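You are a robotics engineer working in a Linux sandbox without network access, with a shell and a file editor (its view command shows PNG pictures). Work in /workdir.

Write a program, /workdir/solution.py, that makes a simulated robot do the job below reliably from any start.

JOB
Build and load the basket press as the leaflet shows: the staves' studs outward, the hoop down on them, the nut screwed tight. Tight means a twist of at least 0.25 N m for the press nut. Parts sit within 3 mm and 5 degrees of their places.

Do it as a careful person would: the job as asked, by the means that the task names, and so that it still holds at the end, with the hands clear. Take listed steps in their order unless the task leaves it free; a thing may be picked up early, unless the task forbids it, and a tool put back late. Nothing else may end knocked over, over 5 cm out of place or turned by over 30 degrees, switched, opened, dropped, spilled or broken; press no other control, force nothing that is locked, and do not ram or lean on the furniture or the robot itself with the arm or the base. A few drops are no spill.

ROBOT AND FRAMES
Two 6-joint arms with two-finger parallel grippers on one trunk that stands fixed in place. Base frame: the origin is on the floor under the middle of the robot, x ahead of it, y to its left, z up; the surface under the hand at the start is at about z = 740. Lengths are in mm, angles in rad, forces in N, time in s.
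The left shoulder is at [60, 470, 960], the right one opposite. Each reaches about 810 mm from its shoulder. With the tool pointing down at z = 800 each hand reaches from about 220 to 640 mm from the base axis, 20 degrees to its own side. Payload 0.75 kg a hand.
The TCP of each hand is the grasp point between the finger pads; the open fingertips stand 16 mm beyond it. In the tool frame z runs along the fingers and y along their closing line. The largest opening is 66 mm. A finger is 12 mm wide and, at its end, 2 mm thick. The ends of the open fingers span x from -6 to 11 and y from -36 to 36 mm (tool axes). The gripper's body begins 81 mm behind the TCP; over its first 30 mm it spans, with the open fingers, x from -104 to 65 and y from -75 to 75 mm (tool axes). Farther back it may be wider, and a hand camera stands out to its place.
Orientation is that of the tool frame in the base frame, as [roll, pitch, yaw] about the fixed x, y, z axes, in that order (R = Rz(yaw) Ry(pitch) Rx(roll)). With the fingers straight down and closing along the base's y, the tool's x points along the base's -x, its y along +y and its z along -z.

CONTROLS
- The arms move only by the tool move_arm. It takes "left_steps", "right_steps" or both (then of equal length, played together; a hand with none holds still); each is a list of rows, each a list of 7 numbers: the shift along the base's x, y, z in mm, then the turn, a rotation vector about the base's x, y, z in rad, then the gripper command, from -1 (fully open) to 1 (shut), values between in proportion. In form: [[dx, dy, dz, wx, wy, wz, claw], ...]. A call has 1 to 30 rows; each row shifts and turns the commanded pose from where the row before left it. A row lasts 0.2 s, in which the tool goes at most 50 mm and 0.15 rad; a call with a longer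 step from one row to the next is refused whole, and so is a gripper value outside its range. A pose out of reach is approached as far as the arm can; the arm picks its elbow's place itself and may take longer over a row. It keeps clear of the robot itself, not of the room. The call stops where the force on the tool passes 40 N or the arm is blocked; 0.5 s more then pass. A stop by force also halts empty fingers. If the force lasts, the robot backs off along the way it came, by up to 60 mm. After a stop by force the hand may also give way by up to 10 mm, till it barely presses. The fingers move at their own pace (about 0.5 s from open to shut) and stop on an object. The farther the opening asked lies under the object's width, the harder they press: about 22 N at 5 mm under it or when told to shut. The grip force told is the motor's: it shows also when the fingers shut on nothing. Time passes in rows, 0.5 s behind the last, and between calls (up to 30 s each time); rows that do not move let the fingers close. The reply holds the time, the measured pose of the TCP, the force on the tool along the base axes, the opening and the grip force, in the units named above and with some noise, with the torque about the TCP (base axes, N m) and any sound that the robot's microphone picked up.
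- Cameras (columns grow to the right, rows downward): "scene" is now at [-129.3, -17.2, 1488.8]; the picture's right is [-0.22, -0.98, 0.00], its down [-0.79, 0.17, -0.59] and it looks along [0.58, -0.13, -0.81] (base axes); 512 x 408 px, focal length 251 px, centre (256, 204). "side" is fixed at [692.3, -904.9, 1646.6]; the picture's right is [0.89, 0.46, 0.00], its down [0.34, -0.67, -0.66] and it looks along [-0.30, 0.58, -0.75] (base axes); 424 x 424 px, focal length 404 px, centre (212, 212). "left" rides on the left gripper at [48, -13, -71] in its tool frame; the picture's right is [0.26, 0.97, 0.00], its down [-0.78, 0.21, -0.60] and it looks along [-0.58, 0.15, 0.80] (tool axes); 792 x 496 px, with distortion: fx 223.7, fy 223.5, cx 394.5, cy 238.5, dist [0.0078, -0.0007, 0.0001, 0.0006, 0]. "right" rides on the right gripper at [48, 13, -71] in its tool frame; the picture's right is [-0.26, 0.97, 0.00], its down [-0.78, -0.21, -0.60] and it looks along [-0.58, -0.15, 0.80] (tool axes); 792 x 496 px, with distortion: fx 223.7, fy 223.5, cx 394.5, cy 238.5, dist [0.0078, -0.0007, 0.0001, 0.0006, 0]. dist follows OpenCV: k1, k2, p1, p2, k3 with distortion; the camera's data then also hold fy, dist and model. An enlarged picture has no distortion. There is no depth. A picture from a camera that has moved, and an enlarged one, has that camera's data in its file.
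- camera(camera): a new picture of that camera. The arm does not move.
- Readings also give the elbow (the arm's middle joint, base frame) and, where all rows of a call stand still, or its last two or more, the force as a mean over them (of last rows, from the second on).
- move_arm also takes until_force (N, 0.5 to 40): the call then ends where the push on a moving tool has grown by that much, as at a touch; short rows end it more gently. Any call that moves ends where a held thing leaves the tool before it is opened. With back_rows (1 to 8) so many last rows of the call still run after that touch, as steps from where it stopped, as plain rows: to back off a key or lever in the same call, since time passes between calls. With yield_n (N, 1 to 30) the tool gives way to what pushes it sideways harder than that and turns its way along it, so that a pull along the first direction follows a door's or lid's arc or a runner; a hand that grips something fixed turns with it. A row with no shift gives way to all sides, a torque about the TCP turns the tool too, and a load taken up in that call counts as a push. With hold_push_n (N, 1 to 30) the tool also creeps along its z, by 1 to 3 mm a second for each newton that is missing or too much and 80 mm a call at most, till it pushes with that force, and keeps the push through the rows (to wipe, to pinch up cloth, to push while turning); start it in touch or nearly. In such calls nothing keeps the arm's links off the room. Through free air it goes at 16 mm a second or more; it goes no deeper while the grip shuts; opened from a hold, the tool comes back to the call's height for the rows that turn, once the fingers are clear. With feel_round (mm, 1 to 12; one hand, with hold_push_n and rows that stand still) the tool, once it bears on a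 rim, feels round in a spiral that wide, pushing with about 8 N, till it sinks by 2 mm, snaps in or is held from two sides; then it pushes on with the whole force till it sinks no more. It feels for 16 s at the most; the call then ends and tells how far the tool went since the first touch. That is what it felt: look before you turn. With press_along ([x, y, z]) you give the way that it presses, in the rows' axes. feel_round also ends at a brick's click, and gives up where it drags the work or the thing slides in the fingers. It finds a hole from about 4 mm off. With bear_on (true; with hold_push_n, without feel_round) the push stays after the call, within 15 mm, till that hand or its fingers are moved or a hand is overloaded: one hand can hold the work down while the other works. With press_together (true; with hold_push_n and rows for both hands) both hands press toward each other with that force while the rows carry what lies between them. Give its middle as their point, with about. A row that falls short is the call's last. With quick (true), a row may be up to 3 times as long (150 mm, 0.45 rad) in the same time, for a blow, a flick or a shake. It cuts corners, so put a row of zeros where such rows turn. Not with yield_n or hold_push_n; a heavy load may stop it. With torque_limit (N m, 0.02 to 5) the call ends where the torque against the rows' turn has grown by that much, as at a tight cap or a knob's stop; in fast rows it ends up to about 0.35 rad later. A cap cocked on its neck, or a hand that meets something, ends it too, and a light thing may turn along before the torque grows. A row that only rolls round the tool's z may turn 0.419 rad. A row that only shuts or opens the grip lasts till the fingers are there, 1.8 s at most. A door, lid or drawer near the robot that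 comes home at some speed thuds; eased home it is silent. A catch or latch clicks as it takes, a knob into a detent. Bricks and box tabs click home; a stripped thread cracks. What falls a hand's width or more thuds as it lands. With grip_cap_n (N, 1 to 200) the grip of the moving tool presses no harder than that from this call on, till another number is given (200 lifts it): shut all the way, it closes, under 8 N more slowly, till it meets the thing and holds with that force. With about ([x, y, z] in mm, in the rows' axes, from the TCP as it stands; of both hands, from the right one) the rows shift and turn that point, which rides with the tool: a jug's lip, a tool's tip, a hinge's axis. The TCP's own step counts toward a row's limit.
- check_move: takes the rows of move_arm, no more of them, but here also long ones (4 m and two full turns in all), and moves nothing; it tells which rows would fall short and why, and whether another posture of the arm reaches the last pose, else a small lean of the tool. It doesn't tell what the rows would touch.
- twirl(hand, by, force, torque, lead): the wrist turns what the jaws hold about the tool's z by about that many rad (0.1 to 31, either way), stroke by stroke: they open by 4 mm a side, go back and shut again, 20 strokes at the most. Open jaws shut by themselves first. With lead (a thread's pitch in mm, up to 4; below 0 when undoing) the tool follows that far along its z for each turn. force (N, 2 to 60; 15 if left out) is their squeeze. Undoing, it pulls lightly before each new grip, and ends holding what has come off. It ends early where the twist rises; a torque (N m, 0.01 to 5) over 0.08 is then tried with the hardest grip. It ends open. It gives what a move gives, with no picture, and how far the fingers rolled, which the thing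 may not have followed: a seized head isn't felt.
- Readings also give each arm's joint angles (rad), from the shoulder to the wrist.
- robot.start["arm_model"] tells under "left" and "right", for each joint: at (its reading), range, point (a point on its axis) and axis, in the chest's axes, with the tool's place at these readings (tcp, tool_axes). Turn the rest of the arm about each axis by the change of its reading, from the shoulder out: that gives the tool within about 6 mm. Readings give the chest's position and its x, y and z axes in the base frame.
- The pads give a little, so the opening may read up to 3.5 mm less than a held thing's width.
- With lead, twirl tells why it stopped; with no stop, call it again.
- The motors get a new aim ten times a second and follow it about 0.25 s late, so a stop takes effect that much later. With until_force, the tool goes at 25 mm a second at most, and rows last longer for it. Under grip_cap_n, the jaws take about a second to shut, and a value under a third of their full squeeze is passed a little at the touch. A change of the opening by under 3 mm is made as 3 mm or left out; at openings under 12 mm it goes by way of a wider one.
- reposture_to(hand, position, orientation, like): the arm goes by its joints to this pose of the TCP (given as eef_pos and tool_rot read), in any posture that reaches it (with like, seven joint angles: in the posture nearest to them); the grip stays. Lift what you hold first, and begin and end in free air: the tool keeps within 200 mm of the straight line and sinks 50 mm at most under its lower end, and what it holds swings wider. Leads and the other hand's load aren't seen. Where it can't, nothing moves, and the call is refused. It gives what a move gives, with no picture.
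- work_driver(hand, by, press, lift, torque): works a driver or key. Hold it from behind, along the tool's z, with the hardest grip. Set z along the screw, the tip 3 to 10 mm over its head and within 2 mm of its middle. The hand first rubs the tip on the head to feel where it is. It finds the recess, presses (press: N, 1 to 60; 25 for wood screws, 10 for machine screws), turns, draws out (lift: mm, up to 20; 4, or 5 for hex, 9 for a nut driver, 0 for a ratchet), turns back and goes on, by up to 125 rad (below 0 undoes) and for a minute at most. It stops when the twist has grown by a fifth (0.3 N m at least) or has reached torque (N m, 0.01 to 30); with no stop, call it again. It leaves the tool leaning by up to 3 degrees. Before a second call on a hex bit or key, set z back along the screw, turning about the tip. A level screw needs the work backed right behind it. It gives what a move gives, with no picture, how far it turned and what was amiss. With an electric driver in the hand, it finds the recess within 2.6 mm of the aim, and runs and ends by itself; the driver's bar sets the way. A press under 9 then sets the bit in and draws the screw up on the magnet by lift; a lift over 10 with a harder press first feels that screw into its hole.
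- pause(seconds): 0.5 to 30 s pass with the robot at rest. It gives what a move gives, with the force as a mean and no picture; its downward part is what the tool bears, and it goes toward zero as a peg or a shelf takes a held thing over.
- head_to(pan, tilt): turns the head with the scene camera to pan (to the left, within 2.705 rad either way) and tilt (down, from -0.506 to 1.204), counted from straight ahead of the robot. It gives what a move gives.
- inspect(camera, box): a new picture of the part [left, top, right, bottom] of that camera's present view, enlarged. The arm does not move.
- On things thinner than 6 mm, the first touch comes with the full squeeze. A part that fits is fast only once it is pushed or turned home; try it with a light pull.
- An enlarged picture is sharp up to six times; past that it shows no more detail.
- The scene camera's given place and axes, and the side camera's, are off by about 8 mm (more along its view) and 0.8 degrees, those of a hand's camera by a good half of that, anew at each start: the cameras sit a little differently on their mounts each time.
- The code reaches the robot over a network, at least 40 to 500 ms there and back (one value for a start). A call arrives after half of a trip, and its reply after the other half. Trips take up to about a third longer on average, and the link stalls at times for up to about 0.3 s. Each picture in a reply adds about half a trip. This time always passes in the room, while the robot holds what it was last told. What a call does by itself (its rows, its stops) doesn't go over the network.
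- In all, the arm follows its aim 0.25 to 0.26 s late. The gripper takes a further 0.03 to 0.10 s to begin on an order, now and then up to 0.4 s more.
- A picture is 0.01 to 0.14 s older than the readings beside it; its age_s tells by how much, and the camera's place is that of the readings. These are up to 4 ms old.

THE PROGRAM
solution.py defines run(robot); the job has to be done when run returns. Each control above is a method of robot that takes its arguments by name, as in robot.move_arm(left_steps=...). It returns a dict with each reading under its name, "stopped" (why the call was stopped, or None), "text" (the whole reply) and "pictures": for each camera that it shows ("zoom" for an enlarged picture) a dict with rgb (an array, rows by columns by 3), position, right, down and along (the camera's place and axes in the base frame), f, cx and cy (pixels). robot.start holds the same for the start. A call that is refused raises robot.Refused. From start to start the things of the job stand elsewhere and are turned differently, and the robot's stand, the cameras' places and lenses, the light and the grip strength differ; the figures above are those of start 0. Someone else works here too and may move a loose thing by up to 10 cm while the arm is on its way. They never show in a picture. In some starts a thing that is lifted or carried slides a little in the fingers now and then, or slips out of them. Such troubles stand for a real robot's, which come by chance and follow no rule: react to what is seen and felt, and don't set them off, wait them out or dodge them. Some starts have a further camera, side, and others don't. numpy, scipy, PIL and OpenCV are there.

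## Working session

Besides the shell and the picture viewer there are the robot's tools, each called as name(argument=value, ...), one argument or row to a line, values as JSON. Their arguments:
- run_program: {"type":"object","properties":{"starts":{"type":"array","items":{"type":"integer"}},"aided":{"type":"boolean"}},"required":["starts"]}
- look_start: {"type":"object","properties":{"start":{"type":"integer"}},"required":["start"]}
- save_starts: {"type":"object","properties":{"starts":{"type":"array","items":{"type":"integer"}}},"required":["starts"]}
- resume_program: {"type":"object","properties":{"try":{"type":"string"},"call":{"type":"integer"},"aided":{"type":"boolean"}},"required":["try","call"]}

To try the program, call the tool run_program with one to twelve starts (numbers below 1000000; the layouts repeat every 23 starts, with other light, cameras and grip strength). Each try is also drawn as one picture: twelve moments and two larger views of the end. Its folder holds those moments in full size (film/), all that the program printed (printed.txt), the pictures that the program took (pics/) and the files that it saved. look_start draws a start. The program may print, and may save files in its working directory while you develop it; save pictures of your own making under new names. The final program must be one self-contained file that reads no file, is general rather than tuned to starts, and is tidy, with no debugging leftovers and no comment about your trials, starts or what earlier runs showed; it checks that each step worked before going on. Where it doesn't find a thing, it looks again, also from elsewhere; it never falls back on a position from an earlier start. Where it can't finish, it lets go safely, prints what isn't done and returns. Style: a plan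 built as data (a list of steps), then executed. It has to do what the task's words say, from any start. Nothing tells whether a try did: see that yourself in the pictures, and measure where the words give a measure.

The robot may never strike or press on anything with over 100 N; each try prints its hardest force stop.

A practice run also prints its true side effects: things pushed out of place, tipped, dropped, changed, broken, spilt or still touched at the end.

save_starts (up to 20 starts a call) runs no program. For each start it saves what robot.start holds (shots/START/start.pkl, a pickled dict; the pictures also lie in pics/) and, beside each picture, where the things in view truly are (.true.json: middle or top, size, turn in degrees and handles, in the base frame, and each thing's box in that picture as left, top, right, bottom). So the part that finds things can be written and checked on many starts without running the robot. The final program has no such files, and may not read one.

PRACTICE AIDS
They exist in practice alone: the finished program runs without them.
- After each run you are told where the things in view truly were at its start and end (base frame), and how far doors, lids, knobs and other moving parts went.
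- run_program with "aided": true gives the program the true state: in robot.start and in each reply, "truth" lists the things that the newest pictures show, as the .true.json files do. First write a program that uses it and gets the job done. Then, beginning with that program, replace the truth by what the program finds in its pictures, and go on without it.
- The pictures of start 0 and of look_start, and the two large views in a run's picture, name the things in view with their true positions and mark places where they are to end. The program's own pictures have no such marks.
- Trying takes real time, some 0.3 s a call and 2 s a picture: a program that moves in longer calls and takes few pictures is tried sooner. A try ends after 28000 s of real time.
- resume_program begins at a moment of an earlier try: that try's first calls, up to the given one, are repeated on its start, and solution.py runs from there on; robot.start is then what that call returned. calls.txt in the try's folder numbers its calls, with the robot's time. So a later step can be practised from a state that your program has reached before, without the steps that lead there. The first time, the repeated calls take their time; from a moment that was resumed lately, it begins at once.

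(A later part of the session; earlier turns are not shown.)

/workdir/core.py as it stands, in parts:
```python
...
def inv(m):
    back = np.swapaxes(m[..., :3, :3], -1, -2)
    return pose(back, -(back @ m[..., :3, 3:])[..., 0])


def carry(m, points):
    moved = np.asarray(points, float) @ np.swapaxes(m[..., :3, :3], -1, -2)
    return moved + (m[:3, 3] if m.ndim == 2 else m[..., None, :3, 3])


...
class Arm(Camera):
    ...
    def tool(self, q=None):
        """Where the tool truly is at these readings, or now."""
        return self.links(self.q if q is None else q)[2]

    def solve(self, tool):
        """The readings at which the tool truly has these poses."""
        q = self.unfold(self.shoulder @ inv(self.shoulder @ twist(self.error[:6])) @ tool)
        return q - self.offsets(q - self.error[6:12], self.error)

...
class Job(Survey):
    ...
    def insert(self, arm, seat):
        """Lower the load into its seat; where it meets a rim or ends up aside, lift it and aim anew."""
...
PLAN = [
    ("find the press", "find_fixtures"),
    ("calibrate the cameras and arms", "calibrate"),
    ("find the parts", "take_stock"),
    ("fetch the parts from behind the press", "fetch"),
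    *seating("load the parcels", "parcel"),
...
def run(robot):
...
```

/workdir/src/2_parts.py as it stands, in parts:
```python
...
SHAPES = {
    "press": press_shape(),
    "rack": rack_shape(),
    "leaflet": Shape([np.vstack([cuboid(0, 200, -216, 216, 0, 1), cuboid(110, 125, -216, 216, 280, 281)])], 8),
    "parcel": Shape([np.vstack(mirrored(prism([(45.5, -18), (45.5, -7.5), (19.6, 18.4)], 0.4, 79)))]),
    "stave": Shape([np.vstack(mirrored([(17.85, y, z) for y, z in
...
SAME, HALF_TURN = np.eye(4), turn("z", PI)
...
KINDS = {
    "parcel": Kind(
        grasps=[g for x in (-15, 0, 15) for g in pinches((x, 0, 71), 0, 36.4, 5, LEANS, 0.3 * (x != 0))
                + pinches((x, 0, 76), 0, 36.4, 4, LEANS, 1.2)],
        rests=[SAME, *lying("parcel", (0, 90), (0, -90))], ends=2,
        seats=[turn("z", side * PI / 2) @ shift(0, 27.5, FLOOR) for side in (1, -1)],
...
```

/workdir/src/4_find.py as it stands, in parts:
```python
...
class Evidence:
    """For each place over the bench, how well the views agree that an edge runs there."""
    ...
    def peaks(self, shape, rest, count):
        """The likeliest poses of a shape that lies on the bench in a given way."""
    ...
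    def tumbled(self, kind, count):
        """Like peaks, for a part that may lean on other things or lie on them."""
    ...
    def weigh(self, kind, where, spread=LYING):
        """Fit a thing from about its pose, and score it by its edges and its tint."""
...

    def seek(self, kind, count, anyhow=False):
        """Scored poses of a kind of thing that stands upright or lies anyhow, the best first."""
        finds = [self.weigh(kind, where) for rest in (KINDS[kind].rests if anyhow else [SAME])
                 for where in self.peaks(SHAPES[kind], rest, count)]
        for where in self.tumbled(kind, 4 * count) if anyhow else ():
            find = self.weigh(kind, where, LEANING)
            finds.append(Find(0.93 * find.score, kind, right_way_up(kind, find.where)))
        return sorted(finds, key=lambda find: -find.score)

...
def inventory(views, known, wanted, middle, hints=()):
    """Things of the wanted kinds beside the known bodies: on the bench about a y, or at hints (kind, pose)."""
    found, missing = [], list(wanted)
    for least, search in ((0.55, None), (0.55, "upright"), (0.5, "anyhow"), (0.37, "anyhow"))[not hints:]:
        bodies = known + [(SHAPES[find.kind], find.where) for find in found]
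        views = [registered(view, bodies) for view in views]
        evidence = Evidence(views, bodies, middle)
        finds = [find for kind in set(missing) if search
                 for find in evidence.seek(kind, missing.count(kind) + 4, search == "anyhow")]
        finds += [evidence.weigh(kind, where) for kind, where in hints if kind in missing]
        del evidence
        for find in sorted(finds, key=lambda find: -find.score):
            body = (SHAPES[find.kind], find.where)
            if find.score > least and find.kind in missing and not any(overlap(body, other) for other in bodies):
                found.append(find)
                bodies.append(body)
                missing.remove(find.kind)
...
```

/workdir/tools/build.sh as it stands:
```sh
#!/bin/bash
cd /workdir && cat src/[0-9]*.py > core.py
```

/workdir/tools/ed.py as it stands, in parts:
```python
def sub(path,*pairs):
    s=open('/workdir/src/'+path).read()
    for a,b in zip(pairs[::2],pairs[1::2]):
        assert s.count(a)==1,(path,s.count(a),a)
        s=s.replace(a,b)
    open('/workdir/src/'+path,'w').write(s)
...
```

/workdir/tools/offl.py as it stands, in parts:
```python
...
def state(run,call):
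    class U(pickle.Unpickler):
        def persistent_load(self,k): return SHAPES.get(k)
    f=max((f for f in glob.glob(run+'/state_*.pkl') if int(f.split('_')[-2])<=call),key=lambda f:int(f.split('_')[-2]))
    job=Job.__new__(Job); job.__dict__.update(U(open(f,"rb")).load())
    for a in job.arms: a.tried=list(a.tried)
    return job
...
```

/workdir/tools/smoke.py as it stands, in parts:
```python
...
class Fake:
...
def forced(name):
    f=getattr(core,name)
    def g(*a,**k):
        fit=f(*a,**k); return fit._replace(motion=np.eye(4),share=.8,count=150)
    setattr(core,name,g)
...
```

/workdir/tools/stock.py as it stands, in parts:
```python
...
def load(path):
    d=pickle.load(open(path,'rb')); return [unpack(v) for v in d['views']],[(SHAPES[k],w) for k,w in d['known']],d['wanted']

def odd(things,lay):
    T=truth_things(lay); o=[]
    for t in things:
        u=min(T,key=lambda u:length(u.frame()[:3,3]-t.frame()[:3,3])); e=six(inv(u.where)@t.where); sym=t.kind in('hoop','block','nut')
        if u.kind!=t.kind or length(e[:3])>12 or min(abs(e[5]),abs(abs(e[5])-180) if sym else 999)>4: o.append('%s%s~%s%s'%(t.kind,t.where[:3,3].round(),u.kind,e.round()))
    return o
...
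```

```bash
cd /workdir && cat tools/smoke.py tools/stock.py tools/dropinfo.py tools/offl.py tools/feas.py tools/ed.py; cat dev/drops.py dev/tracing.py dev/wrapper.py; ls dev runs | head -150
```

```text
"""Run the job from a state dump on an ideal robot with grey pictures; fits are forced to succeed."""
import sys; sys.path[:0]=['/workdir/tools']
from offl import *
from scipy.spatial.transform import Rotation
class Fake:
    class Refused(Exception): pass
    def __init__(s,job): s.job=job; s.cmd={a.name:a.chain(a.aim)[2] for a in job.arms}; s.n=0
    def reply(s):
        r={'stopped':None}
        for a in s.job.arms:
            q=a.unfold(s.cmd[a.name]); T=a.chain(q+a.lag.at(q,0))[2]; fr=sys._getframe(3).f_code.co_name
            w=a.opening if a.opening>0 else a.load.grasp.width if a.load else s.next
            r.update({a.name+'_tool_rot':Rotation.from_matrix(T[:3,:3]).as_euler('xyz'),a.name+'_eef_pos':T[:3,3],a.name+'_gripper_width':w,a.name+'_ft_force':[0,0,0],a.name+'_ft_torque':[0,0,s.torque]})
        return r
    next=26; torque=0
    def move_arm(s,**k):
        s.n+=1
        for n in('left','right'):
            R=np.array(k.get(n+'_steps',np.zeros((0,7)))); assert len(R)<=30
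            for r in R:
                assert length(r[:3])<=50 and length(r[3:6])<=.15 and abs(r[6])<=1,r
                T=s.cmd[n].copy(); T[:3,3]+=r[:3]; T[:3,:3]=Rotation.from_rotvec(r[3:6]).as_matrix()@T[:3,:3]; s.cmd[n]=T
        r=s.reply()
        if 'torque_limit' in k and [t for t in s.job.things if t.kind=='nut'][0].where[2,3]<BENCH+NUT_HOME+8: r['stopped']='torque'; s.torque=1
        return r
    def inspect(s,camera,box):
        s.n+=1; c=getattr(s.job,camera); z=c.size[0]/(box[2]-box[0]); T=c.told
        return {'pictures':{'zoom':dict(rgb=np.full((*c.size[::-1],3),100,np.uint8),f=c.f*z,cx=(c.centre[0]-box[0])*z,cy=(c.centre[1]-box[1])*z,right=T[:3,0],down=T[:3,1],along=T[:3,2],position=T[:3,3])}}
def forced(name):
    f=getattr(core,name)
    def g(*a,**k):
        fit=f(*a,**k); return fit._replace(motion=np.eye(4),share=.8,count=150)
    setattr(core,name,g)
if __name__=='__main__':
    forced('align'); forced('hunt'); core.facing=lambda v,t,*a:t.where
    job=state(sys.argv[1],int(sys.argv[2])); job.robot=Fake(job); t0=time.time()
    job.take_stock=lambda:None
    pick=job.pick
    def p(m): job.robot.next=KINDS[m.thing.kind].grasps[m.grasp].width; r=pick(m); job.robot.next=26; return r
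    job.pick=p
    core.PLAN[:]=core.PLAN[3:]
    core.Job=lambda r:job; core.run(None); print(job.robot.n,'calls %.0fs'%(time.time()-t0))
import sys; sys.path.insert(0,'/workdir/dev')
import harness; from harness import *
def unpack(d): return View(cv2.imdecode(d['png'],1),d['f'],d['centre'],d['camera'],d['screens'])
def load(path):
    d=pickle.load(open(path,'rb')); return [unpack(v) for v in d['views']],[(SHAPES[k],w) for k,w in d['known']],d['wanted']

def odd(things,lay):
    T=truth_things(lay); o=[]
    for t in things:
        u=min(T,key=lambda u:length(u.frame()[:3,3]-t.frame()[:3,3])); e=six(inv(u.where)@t.where); sym=t.kind in('hoop','block','nut')
        if u.kind!=t.kind or length(e[:3])>12 or min(abs(e[5]),abs(abs(e[5])-180) if sym else 999)>4: o.append('%s%s~%s%s'%(t.kind,t.where[:3,3].round(),u.kind,e.round()))
    return o
if __name__=='__main__':
    for path in sys.argv[1:]:
        V,K,W=load(path); t0=time.time(); things,missing=inventory(V,K,W,K[0][1][1,3])
        print(path,len(V),missing,*odd(things,int(path.split('start')[1].split('/')[0])%23),'%.0fs'%(time.time()-t0),flush=True)
        cv2.imwrite('/tmp/stock.jpg',overlay(V[0],K+[t.body() for t in things]))
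    import resource; print('MB',resource.getrusage(resource.RUSAGE_SELF).ru_maxrss//1024)
import sys; sys.path[:0]=['/workdir/dev','/workdir/tools']
from harness import *
def unpack(d): return View(cv2.imdecode(d['png'],1),d['f'],d['centre'],d['camera'],d['screens'])
def load(s,i):
    d=pickle.load(open(f'/workdir/runs/029_start{s}/drop{i}.pkl','rb')); d['views']=[unpack(v) for v in d['views']]; return d
def strays(d):
    o=[]
    for t in d['truth']:
        k=t['name'].split()[1]; c=np.array(t['centre'])
        if k in KINDS and not any(kk==k and length(carry(w,SHAPES[k].middle)-c)<12 for kk,w in d['things']): o.append((k,c,t.get('tilt',0),t))
    return o
if __name__=='__main__':
    for s in (52,54,101,102):
        d=load(s,4); print(s,'press',d['fixtures'][0][1][:2,3].round(),'rack',d['fixtures'][1][1][:2,3].round())
        for k,c,tilt,t in strays(d):
            g=min((w for kk,w in d['gone'] if kk==k),key=lambda w:length(w[:2,3]-c[:2]),default=SAME)
            print('   ',k,c.round(),'tilt',round(tilt),'yaw',round(t['yaw']),'foot',t['foot_top_z'],'from',g[:3,3].round(),'d %.0f'%length(g[:2,3]-c[:2]))
"""Offline: a job from a state dump, and views from saved pictures."""
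import sys,json; sys.path[:0]=['/workdir/dev','/workdir/tools']
from harness import *
from pic import pics
def state(run,call):
    class U(pickle.Unpickler):
        def persistent_load(self,k): return SHAPES.get(k)
    f=max((f for f in glob.glob(run+'/state_*.pkl') if int(f.split('_')[-2])<=call),key=lambda f:int(f.split('_')[-2]))
    job=Job.__new__(Job); job.__dict__.update(U(open(f,"rb")).load())
    for a in job.arms: a.tried=list(a.tried)
    return job
def view_at(job,arm,run,call,width):
    P=pics(run); f=P[min(P,key=lambda k:abs(k-call))]; d=json.load(open(f[:-4]+'.json'))
    arm.told=camera_pose({k:np.array(d[k]) for k in('right','down','along','position')}); arm.q=arm.unfold(arm.told@inv(arm.mount)); arm.width=width
    return View(cv2.imread(f)[...,::-1].copy(),d['f'],(d['cx']-.5,d['cy']-.5),arm.place(arm.told,arm.error),arm.screens(1.5)[:2])
import sys,time
sys.path.insert(0,'/workdir/dev')
from harness import *
class Fake:
    def __init__(s,d): s.start=d
def rough_press(d):
    p=d['pictures']['scene']; im=p['rgb'].astype(float)
    g=(im[...,1]>1.15*im[...,0])&(im[...,1]>1.08*im[...,2])&(im[...,1]>15)
    v,u=np.nonzero(g)
    ray=p['along']+np.outer((u+.5-p['cx'])/p['f'],p['right'])+np.outer((v+.5-p['cy'])/p['f'],p['down'])
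    P=p['position']+ray*((790-p['position'][2])/ray[:,2])[:,None]
    P=P[(P[:,0]>200)&(P[:,0]<680)&(abs(P[:,1])<600)]
    c=np.median(P,0)
    for _ in range(5): c=P[np.linalg.norm(P-c,axis=1)<100].mean(0)
    return c
def desc(m):
    g=KINDS[m.thing.kind].grasps[m.grasp]; T=m.goal@g.pose; S=m.thing.where@g.pose
    return f"{m.thing.kind[:2]}{m.arm.name[0].upper()}{g.width:.0f}/{np.degrees(np.arccos(-S[2,2]*.99999)):.0f}/{np.degrees(np.arccos(-T[2,2]*.99999)):.0f}:{m.cost:.1f}"+('~%.2f,%d'%tuple(m.swivel) if m.swivel[0] else '')
if __name__=='__main__':
  for s in map(int,sys.argv[1:]):
    d=pickle.load(open(f'/workdir/shots/{s}/start.pkl','rb')); job=Job(Fake(d)); t0=time.time()
    if not cached(job,d):
        c=rough_press(d); P=shift(c[0],c[1],BENCH)
        job.calibration.marks={'press':P,'rack':P@shift(50,280)@turn('z',PI/2)}
    job.things=truth_things(s); bench(job); job.scenery=[(SHAPES['leaflet'],shift(job.press[0,3]+275,job.press[1,3]-20,BENCH))]
    out=[]
    rng=np.random.default_rng(s+int(os.environ.get('SEED',0)))
    for a in job.arms: a.error=rng.normal(size=len(a.spread))*a.spread*0.8
    for t in job.things:
        if t.kind!="parcel" and job.shut_off(t):
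            m,_=job.choose([t],0,(1,2)); out.append('F:'+(desc(m) if m else '!!'))
            if m: t.where=m.goal; t.moves+=1
    for kind in('parcel','stave','hoop','board','block','nut'):
        for seat in job.open_seats(kind):
            for i in range(4):
                m,more=job.choose([t for t in job.things if t.kind==kind and t.seat is None],seat); direct=not more
                if not m:
                    out.append('!!'+kind); t=[t for t in job.things if t.kind==kind and t.seat is None][0]; t.seat=seat; t.where=job.press@KINDS[kind].seats[seat]; break
                if m.cost>(4 if more else 2.2) or m.swivel[0] or (kind=='stave' and KINDS[kind].grasps[m.grasp].width>20): out.append(desc(m)+'>'*more)
                m.thing.where=m.goal
                if direct: m.thing.seat=seat; break
                m.thing.moves+=1
    print(s,job.press[:2,3].round(),round(length(job.press[:2,3]-(60,-470))),f'{time.time()-t0:.0f}s',' '.join(out),flush=True)
def sub(path,*pairs):
    s=open('/workdir/src/'+path).read()
    for a,b in zip(pairs[::2],pairs[1::2]):
        assert s.count(a)==1,(path,s.count(a),a)
        s=s.replace(a,b)
    open('/workdir/src/'+path,'w').write(s)
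def between(path,a,b,new):
    s=open('/workdir/src/'+path).read(); i=s.index(a); j=s.index(b,i+1) if b else len(s)
    open('/workdir/src/'+path,'w').write(s[:i]+new+s[j:])
"""Dev only: drop parts on purpose during their carry, and keep pictures of where they end."""
from tracing import *
class Dropping(Counting):
    cut=None; truth=[]
    def __getattr__(s,name):
        f=Counting.__getattr__(s,name)
        def call(**k):
            hit=False
            if name=='move_arm' and s.cut is not None:
                key=[x for x in k if x.endswith('steps')][0]; rows=[list(r) for r in k[key]]
                if s.cut<len(rows):
                    rows=rows[:s.cut+2]; hit=True
                    for r in rows[s.cut:]: r[6]=s.claw
                    k[key]=rows; s.cut=None
                else: s.cut-=len(rows)
            r=f(**k)
            if r.get('truth'): s.truth=r['truth']
            if hit: r=dict(r,stopped='dropped')
            return r
        return call
def rows_of(job,arm,stops):
    n=[0]; p=job.play; aim=arm.aim
    job.play=lambda arm,aims,*a,**k:n.__setitem__(0,len(aims)); learn=arm.lag.learn; arm.lag.learn=lambda *a:None
    job.sweep(arm,stops); del job.play; del arm.lag.learn; return n[0]
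def drop(job,kind,rng,gone,share=None):
    loose=[t for t in job.things if t.kind==kind and t.seat is None and t not in gone]
    seats=job.open_seats(kind); m,more=job.choose([loose[rng.integers(len(loose))]],seats[rng.integers(len(seats))])
    if not m or not job.pick(m): return
    arm=m.arm; stops=delivery(arm,arm.q,arm.load,m.goal,job.obstacles(m.thing)); n=rows_of(job,arm,stops)
    job.robot.cut=int((rng.random() if share is None else share)*(n-2)); job.robot.claw=1-2*(arm.load.grasp.width+8)/66; c=job.robot.cut
    try: job.sweep(arm,stops)
    except Trouble: pass
    m.thing.where=arm.tool()@arm.load.held; arm.opening=arm.load.grasp.width+8; arm.load=None; gone.append(m.thing)
    say('DROP',kind,'row',c,'of',n,six(m.thing.where).round())
    job.let_go()
def main(robot):
    job=Traced(robot); job.robot=Dropping(robot,job.robot.n); rng=np.random.default_rng(start_no()); gone=[]
    for a in('find_fixtures','calibrate','take_stock'): job.attempt(a,())
    groups=[['parcel','stave','board'],['stave','nut','block'],['parcel','stave','hoop'],['stave','board','block'],['stave','stave']]
    for i,g in enumerate(groups):
        for kind in g:
            try: drop(job,kind,rng,gone)
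            except Trouble as e:
                say('trouble',e)
                try: job.let_go()
                except Trouble: pass
            for t in gone:
                if t in job.things: job.things.remove(t)
        job.park(); views=[job.panorama()]; T=job.robot.robot.camera(camera='scene').get('truth'); job.robot.n+=1; views+=job.overviews(0)
        pickle.dump(dict(views=[pack(v) for v in views],fixtures=names(job.fixtures()),things=[(t.kind,t.where) for t in job.things],gone=[(t.kind,t.where) for t in gone],truth=T),open('drop%d.pkl'%i,'wb'))
        cv2.imwrite('drop%d.jpg'%i,views[0].rgb[...,::-1]); job.dump()
"""Dev only: a Job that logs what it does."""
from harness import *
import traceback, copy
class Counting:
    def __init__(s,robot,n=0): s.robot=robot; s.n=n; s.start=robot.start; s.Refused=robot.Refused; s.time=robot.start['time_s']; s.last=None
    def __getattr__(s,name):
        f=getattr(s.robot,name)
        def call(**k):
            r=f(**k); s.n+=1; s.time=r.get('time_s',s.time)
            if name!='inspect': s.last=r
            if r.get('stopped'): say('   STOPPED',s.n,r['stopped'])
            for line in r['text'].split('\n'):
                if 'sound' in line.lower() or 'hear' in line.lower(): say('   SOUND',s.n,line[:200])
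            return r
        return call
FITS=[]
def wrapfit(name):
    f=getattr(core,name)
    def g(views,bodies,frame,spread,*a,**k):
        top=not wrapfit.depth; wrapfit.depth+=1
        try: fit=f(views,bodies,frame,spread,*a,**k)
        finally: wrapfit.depth-=1
        if top and not wrapfit.quiet: FITS.append((views[0] if isinstance(views,list) else views,[(s,fit.motion@w) for s,w in bodies],fit,six(inv(frame)@fit.motion@frame),a[0] if a else ()))
        return fit
    setattr(core,name,g)
wrapfit.depth=0; wrapfit.quiet=False
wrapfit('align'); wrapfit('hunt')
def flush(tag,n):
    if not FITS: return
    imgs={}; txt=[]
    for i,(v,b,fit,m,scr) in enumerate(FITS):
        imgs[id(v)]=overlay(v,b,scr,col=[(0,255,255),(255,255,0),(255,0,255)][i%3],img=imgs.get(id(v))); txt.append('%.2f/%d %s'%(fit.share,fit.count,m.round(1)))
    for k,im in enumerate(imgs.values()): cv2.imwrite('o%04d%s_%s.jpg'%(n,'abcdefghijklmnopqrstuvwxyz'[k%26] if k else '',tag),im,[cv2.IMWRITE_JPEG_QUALITY,88])
    say('  ',n,tag,' | '.join(txt[:4])); FITS.clear()
class Traced(Job):
    def __init__(s,robot):
        s.robot=Counting(robot); s.resumed=s.restore()
        if not s.resumed: super().__init__(s.robot)
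    def dump(s):
        r=s.robot; d={k:v for k,v in s.__dict__.items() if k!='robot'}
        class P(pickle.Pickler):
            def persistent_id(self,o):
                for k,v in SHAPES.items():
                    if o is v: return k
                if isinstance(o,np.ndarray) and o.size>300000: return 'big'
        with open('state_%04d_%.1f.pkl'%(r.n,r.time),'wb') as f: P(f).dump(d)
    def restore(s):
        class U(pickle.Unpickler):
            def persistent_load(self,k): return SHAPES.get(k)
        c=[]
        for f in glob.glob('/workdir/runs/*/state_*.pkl'):
            t=float(f[:-4].split('_')[-1])
            if abs(t-s.robot.time)<1.5 and s.robot.time>0:
                d=U(open(f,'rb')).load(); c.append((max(round(length(a.chain(a.q)[2][:3,3]-s.robot.start[a.name+'_eef_pos'])/3) for a in d['arms']),-os.path.getmtime(f),f,d))
        if not c: return False
        e,_,f,d=min(c,key=lambda c:c[:2]); say('restored',f,e); s.__dict__.update(d); s.robot.n=int(f.split('_')[-2]); return True
def hook(name,text=None):
    f=getattr(Job,name)
    def g(s,*a,**k):
        top=not hook.depth; hook.depth+=1
        try: r=f(s,*a,**k)
        finally:
            hook.depth-=1
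            if top: flush(name,s.robot.n)
        if text: say('     ',text(s,r,*a))
        return r
    setattr(Traced,name,g)
hook.depth=0
hook('locate'); hook('in_hand'); hook('sighting'); hook('confirm',lambda s,r,arm,thing,seat:'sits %s %s'%(r,six(inv(seat)@thing.where).round(1))); hook('gauge',lambda s,r,arm,seat:'off %s held %s w %.1f F %s'%((s.offset(arm,r)*[1,1,1,57.3,57.3,57.3]).round(1),six(arm.load.grasp.pose@arm.load.held).round(1),arm.width,arm.force))
def _choose(s,loose,seat,*a):
    if not loose: return None,0
    s.dump(); t0=time.time(); m,more=Job.choose(s,loose,seat,*a); kind=loose[0].kind
    if not m: return m,more
    g=KINDS[kind].grasps[m.grasp]
    say('==',s.robot.n,kind,seat,m.arm.name,'from',m.thing.where[:3,3].round(),'to',m.goal[:3,3].round(),'more',more,'cost %.1f'%m.cost,'w',g.width,'pad',(g.pose@shift(*PAD))[:3,3].round(),'lean %.0f'%np.degrees(np.arccos(-.9999*(m.goal@g.pose)[2,2])),'swivel %.2f %d'%tuple(m.swivel),'%.1fs'%(time.time()-t0))
    return m,more
Traced.choose=_choose
def _settle(s,arm,tool,*a,**k):
    n=s.robot.n; r=Job.settle(s,arm,tool,*a,**k)
    if not r: say('      settle',r,s.robot.n-n,six(inv(tool)@arm.tool()).round(1))
    return r
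Traced.settle=_settle

_route=core.route
def route2(arm,goal,*a):
    t0=time.time(); r=_route(arm,goal,*a)
    if time.time()-t0>1.5 or r is None or len(r)>3: say('      route',None if r is None else len(r),'%.1fs'%(time.time()-t0))
    return r
core.route=route2

def start_no():
    return int(os.getcwd().split('start')[-1])
def pack(v): return dict(png=cv2.imencode('.png',v.rgb)[1],f=v.f,centre=v.centre,camera=v.camera,screens=v.screens)
def unpack(d): return View(cv2.imdecode(d['png'],1),d['f'],d['centre'],d['camera'],d['screens'])
def names(bodies): return [(next(k for k,v in SHAPES.items() if v is s),w) for s,w in bodies]
_inv=core.inventory; NINV=[0]
def inv2(views,known,wanted,middle,hints=()):
    NINV[0]+=1; t0=time.time()
    pickle.dump(dict(views=[pack(v) for v in views],known=names(known),wanted=wanted),open('stock%d.pkl'%NINV[0],'wb'))
    wrapfit.quiet=True; things,missing=_inv(views,known,wanted,middle,hints); wrapfit.quiet=False
    cv2.imwrite('stock%d.jpg'%NINV[0],overlay(views[0],known+[t.body() for t in things]))
    T=truth_things(start_no()%23); o=[]
    for t in things:
        u=min(T,key=lambda u:length(u.frame()[:3,3]-t.frame()[:3,3])); e=six(inv(u.where)@t.where); sym=t.kind in('hoop','block','nut')
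        if u.kind!=t.kind or length(e[:3])>12 or min(abs(e[5]),abs(abs(e[5])-180) if sym else 999)>5: o.append('%s%s~%s%s'%(t.kind,t.where[:3,3].round(),u.kind,e.round()))
    say('STOCK',NINV[0],len(views),'views missing',missing,'odd',*o,'%.0fs'%(time.time()-t0))
    return things,missing
core.inventory=inv2
def _find(s):
    wrapfit.quiet=True; pan=Job.panorama
    def p2(self):
        v=pan(self); pickle.dump(pack(v),open('pan.pkl','wb')); return v
    Traced.panorama=p2
    try: Job.find_fixtures(s)
    finally: wrapfit.quiet=False; del Traced.panorama
    say('FIX',[(n,six(w)[[0,1,5]].round()) for n,w in names(s.fixtures())])
Traced.find_fixtures=_find
def _cal(s):
    try: Job.calibrate(s)
    finally: say('CAL',len(s.calibration.sightings),'median %.2f'%np.median(np.abs(s.calibration.residual)),'max',np.abs(s.calibration.residual).max(1).round(1),six(s.press)[[0,1,5]])
Traced.calibrate=_cal
def _attempt(s,action,arguments):
    if s.resumed and action in('find_fixtures','calibrate','take_stock') and (s.bench or action=='find_fixtures' or (action=='calibrate' and len(s.calibration.sightings)>10)): return True
    say('##',s.robot.n,action,*arguments,'t=%.0f'%s.robot.time); s.dump()
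    return Job.attempt(s,action,arguments)
Traced.attempt=_attempt
def _print(*a):
    say('PRINT',*a)
    if sys.exc_info()[0]: say('    at',' < '.join(f.name for f in traceback.extract_tb(sys.exc_info()[2])[::-1] if 'core' in f.filename))
    print(*[str(x)[:90] for x in a])
core.print=_print
def _let_go(s):
    s.dump(); Job.let_go(s)
Traced.let_go=_let_go
def main(robot):
    t0=time.time(); job=Traced(robot)
    core.Job=lambda robot:job
    try: core.run(robot)
    except Exception: say(traceback.format_exc()); raise
    say('END',job.robot.n,'calls t=%.0f real %.0f'%(job.robot.time,time.time()-t0))

def _grip(s,arm,opening,*a):
    Job.grip(s,arm,opening,*a)
    if opening==0: say('      grip',s.robot.n,'w',arm.width,'F',arm.force)
Traced.grip=_grip
Traced.offset=lambda s,arm,goal: untwist(inv(goal) @ arm.tool() @ arm.load.held)

def _play(s,arm,aims,*a,**k):
    r=Job.play(s,arm,aims,*a,**k)
    if sys._getframe(1).f_code.co_name=='tighten': say('      twist',s.robot.n,'q6 %.3f aim %.3f T %.2f'%(arm.q[5],arm.aim[5],arm.torque),'z %.1f'%arm.tool()[2,3],'F',arm.force)
    return r
Traced.play=_play
import sys
sys.path.insert(0,'/workdir/dev')
from tracing import main
def run(robot): main(robot)
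dev:
__pycache__
b1.pkl
b2.pkl
bundle.py
cams0.pkl
core_028.py
core_baseline.py
draw.py
drops.py
f0.py
f1.py
f2.py
f3.py
f4.py
f5.py
g0.py
g1.py
g2.py
g3.py
g4.py
g5.py
g6.py
geo.py
harness.py
kin.py
par.py
rig0.py
src_033
tracing.py
wrapper.py

runs:
003_start0
004_start0
005_start8
006_start0
007_start0
008_start0
009_start0
010_start0
010_start21
010_start5
010_start8
011_start0
012_start0
013_start0
014_start0
015_start0
016_start0
017_start23
017_start24
017_start28
018_start24
018_start27
018_start28
018_start29
019_start0
019_start29
020_start29
021_start29
022_start50
022_start52
022_start54
022_start55
022_start58
022_start60
023_start52
023_start54
023_start55
023_start58
024_start55
025_start55
026_start71
026_start72
026_start81
026_start83
027_start71
027_start72
027_start81
027_start83
028_start101
028_start102
028_start97
028_start99
029_start101
029_start102
029_start52
029_start54
030_start103
030_start105
030_start107
030_start108
031_start109
031_start110
031_start111
031_start112
032_start113
032_start114
032_start115
032_start116
033_start117
033_start118
033_start119
033_start121
```

```bash
cd /workdir && bash tools/build.sh; time OMP_NUM_THREADS=1 python3 tools/smoke.py runs/028_start99 99 2>&1 | tail -20
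```

```text
Trouble: the fingers do not get round the stave
Trouble: the fingers do not get round the stave
Trouble: the fingers do not get round the stave
Trouble: the nut has seized above the blocks
Trouble: the nut has seized above the blocks
Trouble: the nut has seized above the blocks
Trouble: the nut has seized above the blocks
The press is built and the nut is tight.
697 calls 96s
real	1m38.187s
user	1m37.069s
sys	0m0.840s
```

```bash
cd /workdir && cat dev/harness.py; cat tools/build.sh tools/brief.sh tools/tumb.py; ls runs/028_start99 | head -30
```

```text
"""Dev only: cached calibration, truth, logging."""
import sys, pickle, glob, os, time
sys.path[:0]=['/workdir','/workdir/tools']
import numpy as np, cv2
import core
from core import *
np.set_printoptions(precision=2,suppress=True,linewidth=190)
LOGF=None; COUNT=[0]
def say(*a):
    global LOGF
    if LOGF is None: LOGF=open('log.txt','w')
    print(*a,file=LOGF,flush=True)
def six(m): return untwist(m)*[1,1,1,57.3,57.3,57.3]
def key(start): return tuple(np.round(start['pictures']['scene']['position'],0))+(round(start['pictures']['scene']['f']),)
def cached(rig,start):
    for f in sorted(glob.glob('/workdir/runs/*/survey.pkl')):
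        d=pickle.load(open(f,'rb'))
        if key(d['start'])==key(start):
            for c in rig.calibration.cameras:
                c.error=d['errors'][c.name]
                if c.name!='scene': c.mount=Arm(c.name,d['start']).mount; c.read(start)
            rig.calibration.marks=d['marks']; return d
def layout_of(start):
    import json
    best=None
    for s in range(23):
        d=pickle.load(open(f'/workdir/shots/{s}/start.pkl','rb'))
        e=np.abs(np.array(d['left_eef_pos'])-start['left_eef_pos']).sum()+np.abs(np.array(d['right_eef_pos'])-start['right_eef_pos']).sum()
        if best is None or e<best[0]: best=(e,s)
    return best[1]
def true_pose(t):
    n=t['name'].split()[1]; x,y,z=t['centre']
    W=shift(x,y,t['foot_top_z'][0])@turn('z',np.radians(t['yaw']))
    if n=='stave':
        if t['tilt']>45: W=W@turn('z',np.pi)@KINDS['stave'].rests[1]
        else: W=W@turn('z',np.pi)@shift(0,-2.5,0)
    return n,W
def truth_things(s):
    from truth import truth
    return [Thing(*true_pose(t)) for t in truth(s)]
def overlay(view,bodies,screens=(),col=(0,255,255),img=None):
    if img is None:
        img=view.rgb[...,::-1].astype(float); img=np.clip(img*np.clip(115/np.median(img[...,1]),1,3),0,255).astype(np.uint8).copy()
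    for k,(sh,W) in enumerate(bodies):
        for p in sight(view,sh,W,[(s,w,0) for j,(s,w) in enumerate(bodies) if j!=k]+list(screens),3000)[1]:
            cv2.circle(img,tuple((p*16).round().astype(int)),10,col,-1,cv2.LINE_AA,4)
    return img
def save(tag,img):
    COUNT[0]+=1; cv2.imwrite('o%03d_%s.jpg'%(COUNT[0],tag),img,[cv2.IMWRITE_JPEG_QUALITY,90]); return COUNT[0]
def bench(job):
    pts=np.vstack([t.corners() for t in job.things]+[carry(W,s.corners) for s,W in job.fixtures()])
    job.bench=Bulk([prism(pts[:,:2],BENCH-100,BENCH+100)])
#!/bin/bash
cd /workdir && cat src/[0-9]*.py > core.py
#!/bin/bash
# brief.sh RUNDIR... : the notable lines of logs
for d in "$@"; do echo "--- $d"; grep -E "^STOCK|^PRINT|^    at|^END|STOPPED|SOUND|sits False|Error|route None" $d/log.txt | grep -vE "missing \[\] odd [0-9]+s" | cut -c1-${W:-190}; done
import sys; sys.path[:0]=['/workdir/dev','/workdir/tools']
from dropinfo import *
s,i=int(sys.argv[1]),int(sys.argv[2]); d=load(s,i); S=strays(d)
bodies=[(SHAPES[k],w) for k,w in d['fixtures']+d['things']]
V=[registered(v,bodies) for v in d['views']]
ev=Evidence(V,bodies,d['fixtures'][0][1][1,3])
for kind in sys.argv[3:] or sorted({k for k,*_ in S}):
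    t0=time.time(); P=ev.tumbled(kind,24); t1=time.time(); F=[ev.weigh(kind,w,LEANING) for w in P]
    print(kind,[(c.round(),round(t)) for k,c,t,_ in S if k==kind],'%.0fs %.0fs'%(t1-t0,time.time()-t1))
    print('   ',' '.join('%.2f:%d/%d'%(f.score,min(length(carry(f.where,SHAPES[kind].middle)-c) for k,c,*_ in S if k==kind),np.degrees(np.arccos(f.where[2,2]*.9999))) for f in F),flush=True)
calls.txt
film
film.png
log.txt
o0011_sighting.jpg
o0012_sighting.jpg
o0015_sighting.jpg
o0017_sighting.jpg
o0019_sighting.jpg
o0021_sighting.jpg
o0024_sighting.jpg
o0026_sighting.jpg
o0028_sighting.jpg
o0031_sighting.jpg
o0033_sighting.jpg
o0035_sighting.jpg
o0039_sighting.jpg
o0041_sighting.jpg
o0045_sighting.jpg
o0047_sighting.jpg
o0051_sighting.jpg
o0054_sighting.jpg
o0056_sighting.jpg
o0058_sighting.jpg
o0060_sighting.jpg
o0103_locate.jpg
o0111_in_hand.jpg
o0113_in_hand.jpg
o0120_locate.jpg
o0122_locate.jpg
```

```bash
cd /workdir && cat > /tmp/sm2.py <<'E'
import sys; sys.path[:0]=['/workdir/tools']
import smoke; from smoke import *
forced('align'); forced('hunt'); core.facing=lambda v,t,*a:t.where
job=state(sys.argv[1],int(sys.argv[2])); job.robot=Fake(job); t0=time.time()
job.take_stock=lambda:None
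pick=job.pick
def p(m):
    g=KINDS[m.thing.kind].grasps[m.grasp]; job.robot.next=g.width
    print(m.thing.kind,m.arm.name,m.grasp,g.width,m.swivel,'%.1f'%m.cost,m.arm.solve(m.thing.where@g.pose).round(2))
    try: r=pick(m)
    except Trouble:
        print(six(inv(m.thing.where@g.pose)@m.arm.tool()).round(1)); raise
    job.robot.next=26; return r
job.pick=p
core.PLAN[:]=core.PLAN[3:14]
core.Job=lambda r:job; core.run(None)
E
OMP_NUM_THREADS=1 python3 /tmp/sm2.py runs/028_start99 99
```

```text
stave right 15 10 [0. 0.] 2.4 [ 0.62  0.9   0.89 -0.08  1.16  0.94]
[ 2.5 -2.   8.4  0.4  0.7  0.1]
Trouble: the fingers do not get round the stave
stave right 14 10 [0. 0.] 3.0 [ 0.69  0.79  1.16 -0.4   0.9   1.22]
[ 4.4 -2.3  8.2  0.7  0.4 -0.3]
Trouble: the fingers do not get round the stave
parcel left 2 36.4 [0. 0.] 2.1 [ 0.12  0.26  2.46 -0.94  1.    2.66]
parcel left 102 36.4 [0. 0.] 2.1 [-0.82  0.76  1.31 -0.15  1.59  2.94]
stave left 3 10 [0. 0.] 1.5 [-0.33  0.46  1.79 -0.57  1.17  2.23]
stave left 3 10 [0. 0.] 1.3 [-0.94  0.73  1.28  0.4   0.74 -0.93]
stave right 15 10 [0. 0.] 2.7 [ 0.62  0.9   0.89 -0.08  1.16  0.94]
[ 3.4 -2.9  8.8  0.8  0.6 -0.1]
Trouble: the fingers do not get round the stave
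stave left 16 10 [0. 0.] 2.8 [-0.22  0.35  1.88 -0.05  0.92 -1.78]
stave right 5 10 [0. 0.] 0.9 [ 1.2   0.96  0.74  0.13  1.39 -2.45]
stave left 16 10 [0. 0.] 2.8 [-0.72  0.16  2.16 -0.05  0.81 -0.14]
stave right 5 10 [0. 0.] 0.9 [ 1.2   0.96  0.74  0.13  1.4  -2.45]
stave right 15 10 [0. 0.] 1.9 [ 0.62  0.9   0.89 -0.08  1.16  0.94]
stave left 5 10 [0. 0.] 2.8 [-0.32  0.71  1.22 -0.04  1.2   0.29]
stave right 5 10 [0. 0.] 0.9 [ 1.2   0.96  0.74  0.13  1.39 -2.45]
stave left 17 10 [0. 0.] 2.9 [-0.73  0.99  0.73 -0.17  1.19 -2.67]
stave right 5 10 [0. 0.] 0.9 [ 1.2   0.95  0.75  0.13  1.39 -2.45]
stave right 6 10 [-0.22  4.  ] 4.1 [ 0.76  1.    0.69 -0.    1.18 -2.61]
The press is built and the nut is tight.
```

```bash
cd /workdir && ls runs/03*/stock*.pkl runs/028*/stock*.pkl | tr '\n' ' '; for s in 97 99 101 102 103 105 107 108 109 110 111 112 113 114 115 116; do echo -n "$s:$((s%23)) "; done; echo; (OMP_NUM_THREADS=1 python3 tools/stock.py runs/02[2-8]*_start{52,54}/stock1.pkl 2>&1 | tail -8) & (OMP_NUM_THREADS=1 python3 tools/stock.py runs/028_start99/stock1.pkl runs/030_start10{3,5}/stock1.pkl 2>&1 | tail -8); wait
```

```text
runs/028_start101/stock1.pkl runs/028_start101/stock2.pkl runs/028_start101/stock3.pkl runs/028_start101/stock4.pkl runs/028_start101/stock5.pkl runs/028_start102/stock1.pkl runs/028_start97/stock1.pkl runs/028_start97/stock2.pkl runs/028_start97/stock3.pkl runs/028_start97/stock4.pkl runs/028_start97/stock5.pkl runs/028_start97/stock6.pkl runs/028_start99/stock1.pkl runs/028_start99/stock2.pkl runs/028_start99/stock3.pkl runs/030_start103/stock1.pkl runs/030_start105/stock1.pkl runs/030_start107/stock1.pkl runs/030_start108/stock1.pkl runs/030_start108/stock2.pkl runs/030_start108/stock3.pkl runs/031_start109/stock1.pkl runs/031_start109/stock2.pkl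 runs/031_start109/stock3.pkl runs/031_start110/stock1.pkl runs/031_start110/stock2.pkl runs/031_start111/stock1.pkl runs/031_start111/stock2.pkl runs/031_start112/stock1.pkl runs/032_start113/stock1.pkl runs/032_start114/stock1.pkl runs/032_start114/stock2.pkl runs/032_start114/stock3.pkl runs/032_start114/stock4.pkl runs/032_start115/stock1.pkl runs/032_start115/stock2.pkl runs/032_start116/stock1.pkl runs/032_start116/stock2.pkl 97:5 99:7 101:9 102:10 103:11 105:13 107:15 108:16 109:17 110:18 111:19 112:20 113:21 114:22 115:0 116:1 
runs/028_start99/stock1.pkl 9 [] 141s
runs/030_start103/stock1.pkl 9 [] 142s
runs/030_start105/stock1.pkl 9 [] 143s
MB 605
Still running in the background as job /tmp/bash_jobs.1000/8092fa3e3981 (pid 23985).
```

```bash
cd /workdir && grep -h "^STOCK 1 " runs/028*/log.txt runs/03[0-2]*/log.txt | cut -c1-150; cat /tmp/bash_jobs.1000/8092fa3e3981/stdout | tail -12; uptime
```

```text
STOCK 1 9 views missing [] odd 36s
STOCK 1 9 views missing [] odd 41s
STOCK 1 9 views missing ['block'] odd 35s
STOCK 1 9 views missing [] odd stave[551. 295. 740.]~stave[  1.  -2.  -0.   0.  -0. -19.] 45s
STOCK 1 9 views missing [] odd 40s
STOCK 1 9 views missing [] odd 58s
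STOCK 1 9 views missing [] odd 42s
STOCK 1 9 views missing [] odd 43s
STOCK 1 9 views missing [] odd 37s
STOCK 1 9 views missing [] odd 24s
STOCK 1 9 views missing [] odd 30s
STOCK 1 9 views missing [] odd 34s
STOCK 1 9 views missing [] odd 42s
STOCK 1 9 views missing [] odd block[ 682. -546.  736.]~block[ 6. 10. -4.  0. -0.  0.] 47s
STOCK 1 9 views missing [] odd 39s
STOCK 1 9 views missing [] odd 29s
runs/028_start101/stock1.pkl runs/028_start101/stock2.pkl runs/028_start101/stock3.pkl runs/028_start101/stock4.pkl runs/028_start101/stock5.pkl runs/028_start102/stock1.pkl runs/028_start97/stock1.pkl runs/028_start97/stock2.pkl runs/028_start97/stock3.pkl runs/028_start97/stock4.pkl runs/028_start97/stock5.pkl runs/028_start97/stock6.pkl runs/028_start99/stock1.pkl runs/028_start99/stock2.pkl runs/028_start99/stock3.pkl runs/030_start103/stock1.pkl runs/030_start105/stock1.pkl runs/030_start107/stock1.pkl runs/030_start108/stock1.pkl runs/030_start108/stock2.pkl runs/030_start108/stock3.pkl runs/031_start109/stock1.pkl runs/031_start109/stock2.pkl runs/031_start109/stock3.pkl runs/031_start110/stock1.pkl runs/031_start110/stock2.pkl runs/031_start111/stock1.pkl runs/031_start111/stock2.pkl runs/031_start112/stock1.pkl runs/032_start113/stock1.pkl runs/032_start114/stock1.pkl runs/032_start114/stock2.pkl runs/032_start114/stock3.pkl runs/032_start114/stock4.pkl runs/032_start115/stock1.pkl runs/032_start115/stock2.pkl runs/032_start116/stock1.pkl runs/032_start116/stock2.pkl 97:5 99:7 101:9 102:10 103:11 105:13 107:15 108:16 109:17 110:18 111:19 112:20 113:21 114:22 115:0 116:1 
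runs/028_start99/stock1.pkl 9 [] 141s
runs/030_start103/stock1.pkl 9 [] 142s
runs/030_start105/stock1.pkl 9 [] 143s
MB 605
 16:28:46 up  8:55,  0 users,  load average: 1.04, 1.36, 1.03
```

```bash
cd /workdir && kill -- -23985 2>/dev/null; grep -n "def inventory" -A 22 dev/src_033/4_find.py; grep -n "def seek" -A 8 dev/src_033/4_find.py
```

```text
153:def inventory(views, known, wanted, middle, hints=()):
154-    """Things of the wanted kinds beside the known bodies: on the bench about a y, or at hints (kind, pose)."""
155-    found, missing = [], list(wanted)
156-    for least, rests in ((0.55, 0), (0.55, 1), (0.5, 9), (0.38, 9))[not hints:]:
157-        bodies = known + [(SHAPES[find.kind], find.where) for find in found]
158-        views = [registered(view, bodies) for view in views]
159-        evidence = Evidence(views, bodies, middle)
160-        finds = [find for kind in set(missing)
161-                 for find in evidence.seek(kind, KINDS[kind].rests[:rests], missing.count(kind) + 4)]
162-        finds += [evidence.weigh(kind, where) for kind, where in hints if kind in missing]
163-        del evidence
164-        for find in sorted(finds, key=lambda find: -find.score):
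165-            body = (SHAPES[find.kind], find.where)
166-            if find.score > least and find.kind in missing and not any(overlap(body, other) for other in bodies):
167-                found.append(find)
168-                bodies.append(body)
169-                missing.remove(find.kind)
170-        if not missing:
171-            break
172-    things = [Thing(find.kind, find.where) for find in found]
173-    views = [registered(view, bodies) for view in views]
174-    for thing in things:
175-        screens = [(*other.body(), 1.5) for other in things if other is not thing]
88:    def seek(self, kind, rests, count):
89-        """Scored poses of a kind of thing, the best first."""
90-        finds = [self.weigh(kind, where) for rest in rests for where in self.peaks(SHAPES[kind], rest, count)]
91-        return sorted(finds, key=lambda find: -find.score)
92-
93-    def leaflet(self):
94-        """The pose at which the leaflet's lower outline has most paper inside it and least outside."""
95-        view, sheet = self.views[0], turn("y", LEAFLET_LEAN)
96-        shade = np.median(view.colour[..., 0])
```

```bash
cd /workdir && cat > /tmp/e.py <<'E'
import sys; sys.path.insert(0,'/workdir/tools')
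from ed import *
sub('4_find.py',
'''    def seek(self, kind, count, anyhow=False):
        """Scored poses of a kind of thing that stands upright or lies anyhow, the best first."""
        finds = [self.weigh(kind, where) for rest in (KINDS[kind].rests if anyhow else [SAME])
                 for where in self.peaks(SHAPES[kind], rest, count)]
        for where in self.tumbled(kind, 4 * count) if anyhow else ():''',
'''    def seek(self, kind, count, effort=1):
        """Scored poses, the best first, of a thing that stands (effort 1), lies flat (2) or lies anyhow (3)."""
        finds = [self.weigh(kind, where) for rest in (KINDS[kind].rests if effort > 1 else [SAME])
                 for where in self.peaks(SHAPES[kind], rest, count)]
        for where in self.tumbled(kind, 4 * count) if effort > 2 else ():''',
'''    for least, search in ((0.55, None), (0.55, "upright"), (0.5, "anyhow"), (0.37, "anyhow"))[not hints:]:''',
'''    for least, effort in ((0.55, 0), (0.55, 1), (0.53, 2), (0.37, 3))[not hints:]:''',
'''        finds = [find for kind in set(missing) if search
                 for find in evidence.seek(kind, missing.count(kind) + 4, search == "anyhow")]''',
'''        finds = [find for kind in set(missing) if effort for find in evidence.seek(kind, missing.count(kind) + 4, effort)]''')
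E
python3 /tmp/e.py && bash tools/build.sh && cat > tools/stock2.py <<'E'
"""Inventory with a log of what each pass finds."""
import sys; sys.path.insert(0,'/workdir/tools')
from stock import *
seek=Evidence.seek
def s2(self,kind,count,effort=1):
    t0=time.time(); r=seek(self,kind,count,effort)
    if effort>1: print('   ',kind,effort,'%.0fs'%(time.time()-t0),' '.join('%.2f%s/%d'%(f.score,carry(f.where,SHAPES[kind].middle).round().astype(int),np.degrees(np.arccos(.9999*f.where[2,2]))) for f in r[:3]),flush=True)
    return r
Evidence.seek=s2
if __name__=='__main__':
    for path in sys.argv[1:]:
        V,K,W=load(path); t0=time.time(); things,missing=inventory(V,K,W,K[0][1][1,3])
        print(path,len(V),missing,*odd(things,int(path.split('start')[1].split('/')[0])%23),'%.0fs'%(time.time()-t0),flush=True)
E
(OMP_NUM_THREADS=1 timeout 550 python3 tools/stock2.py runs/022_start{52,54}/stock1.pkl runs/028_start101/stock1.pkl > /tmp/a.txt 2>&1 ) & (OMP_NUM_THREADS=1 timeout 550 python3 tools/stock2.py runs/028_start99/stock1.pkl runs/030_start10{3,5}/stock1.pkl runs/032_start114/stock1.pkl > /tmp/b.txt 2>&1); wait; cat /tmp/a.txt /tmp/b.txt
```

```text
    block 2 2s 0.51[ 581 -629  751]/0 0.08[ 596 -164  750]/0 0.07[587 158 775]/90
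    stave 2 3s 0.76[ 614 -173  748]/89 0.65[ 614 -173  744]/86 0.30[362 248 757]/90
    parcel 2 2s 0.51[348 246 779]/0 0.13[598 130 777]/0 0.13[ 617 -200  754]/90
    block 3 31s 0.45[ 581 -627  753]/0 0.44[ 580 -621  758]/3 0.44[ 579 -620  759]/4
    parcel 3 31s 0.51[348 246 779]/0 0.47[348 246 779]/0 0.46[348 246 779]/0
runs/022_start52/stock1.pkl 9 [] 82s
    board 2 3s 0.56[ 330 -198  754]/0 0.36[ 330 -198  751]/179 0.36[ 366 -338  746]/179
    stave 2 4s 0.77[616 -60 748]/89 0.67[617 -61 745]/86 0.48[598 382 792]/0
    block 2 1s 0.56[ 468 -415  754]/0 0.48[ 312 -577  756]/0 0.12[610 394 773]/90
    parcel 2 2s 0.56[281 309 778]/0 0.19[623 -44 755]/90 0.13[469 154 746]/89
    stave 3 32s 0.61[614 -60 749]/80 0.56[598 385 791]/1 0.56[598 385 791]/0
    block 3 32s 0.63[ 313 -574  752]/0 0.59[ 313 -573  752]/1 0.59[ 313 -574  752]/1
runs/022_start54/stock1.pkl 9 [] 88s
    board 2 3s 0.54[ 430 -601  753]/0 0.35[ 422 -587  753]/179 0.22[ 330 -167  750]/179
    stave 2 3s 0.56[429 282 792]/0 0.54[598 332 792]/0 0.38[ 633 -188  794]/0
    parcel 2 2s 0.51[353 282 779]/0 0.14[652 209 781]/0 0.12[518  50 746]/89
    parcel 3 29s 0.50[353 281 779]/0 0.48[353 282 779]/1 0.47[353 282 779]/1
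runs/028_start101/stock1.pkl 9 [] 51s
    stave 2 4s 0.47[552 297 792]/0 0.47[552 297 792]/0 0.41[298 247 793]/0
    parcel 2 2s 0.54[312 154 781]/0 0.43[275 341 779]/0 0.12[528 -45 775]/0
    stave 3 34s 0.58[298 247 792]/0 0.54[298 247 792]/0 0.54[298 247 792]/0
    parcel 3 30s 0.43[274 341 780]/0 0.41[274 342 779]/2 0.41[274 342 779]/2
runs/028_start99/stock1.pkl 9 [] 83s
    board 2 3s 0.60[ 329 -485  753]/0 0.30[ 328 -485  751]/179 0.16[ 316 -265  751]/179
    stave 2 4s 0.52[386 328 791]/0 0.28[293 101 758]/90 0.17[625  73 793]/0
    parcel 2 2s 0.65[308 108 779]/0 0.19[283  82 779]/0 0.08[614   5 757]/89
    block 2 1s 0.52[ 337 -640  748]/0 0.52[ 568 -628  750]/0 0.15[ 328 -616  748]/0
    stave 3 33s 0.53[386 328 791]/0 0.50[386 328 791]/1 0.50[386 329 791]/1
    block 3 31s 0.51[ 568 -628  749]/0 0.49[ 336 -635  752]/0 0.48[ 569 -628  749]/1
runs/030_start103/stock1.pkl 9 [] 89s
    stave 2 5s 0.56[252 103 792]/0 0.55[ 617 -318  794]/0 0.53[256  41 792]/0
    parcel 2 2s 0.56[378 154 779]/0 0.48[306 -29 779]/0 0.23[392 150 751]/90
    block 2 1s 0.60[ 409 -637  754]/0 0.08[195 -47 756]/0 0.08[ 195 -108  755]/0
    stave 3 32s 0.52[ 306 -109  793]/1 0.52[ 306 -109  793]/1 0.52[ 306 -109  793]/1
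    parcel 3 32s 0.51[306 -29 779]/0 0.48[307 -29 779]/1 0.48[307 -29 779]/1
runs/030_start105/stock1.pkl 9 [] stave[ 615. -319.  742.]~stave[ 3.  0.  2. -0. -0. -5.] 87s
    block 2 2s 0.54[ 381 -513  753]/0 0.49[ 683 -546  749]/0 0.28[ 666 -533  770]/89
    board 2 3s 0.47[ 304 -655  751]/0 0.18[482 223 753]/0 0.12[ 360 -368  741]/179
    stave 2 4s 0.53[376 195 791]/0 0.52[430 318 791]/0 0.48[320 201 791]/0
    parcel 2 2s 0.56[312 130 780]/0 0.24[347 210 778]/0 0.19[318 144 779]/0
    nut 2 3s 0.54[ 548 -244  755]/0 0.25[ 549 -247  754]/179 0.20[ 550 -248  757]/124
    board 3 36s 0.53[ 304 -655  751]/0 0.50[ 304 -655  751]/0 0.49[ 304 -655  751]/1
    stave 3 35s 0.58[376 195 791]/0 0.53[376 195 791]/1 0.53[320 201 791]/0
    block 3 30s 0.49[ 682 -546  748]/0 0.46[ 682 -546  748]/1 0.46[ 682 -546  748]/1
runs/032_start114/stock1.pkl 9 [] block[ 682. -546.  736.]~block[   6.   10.   -4.    0.    0. -180.] 126s
```

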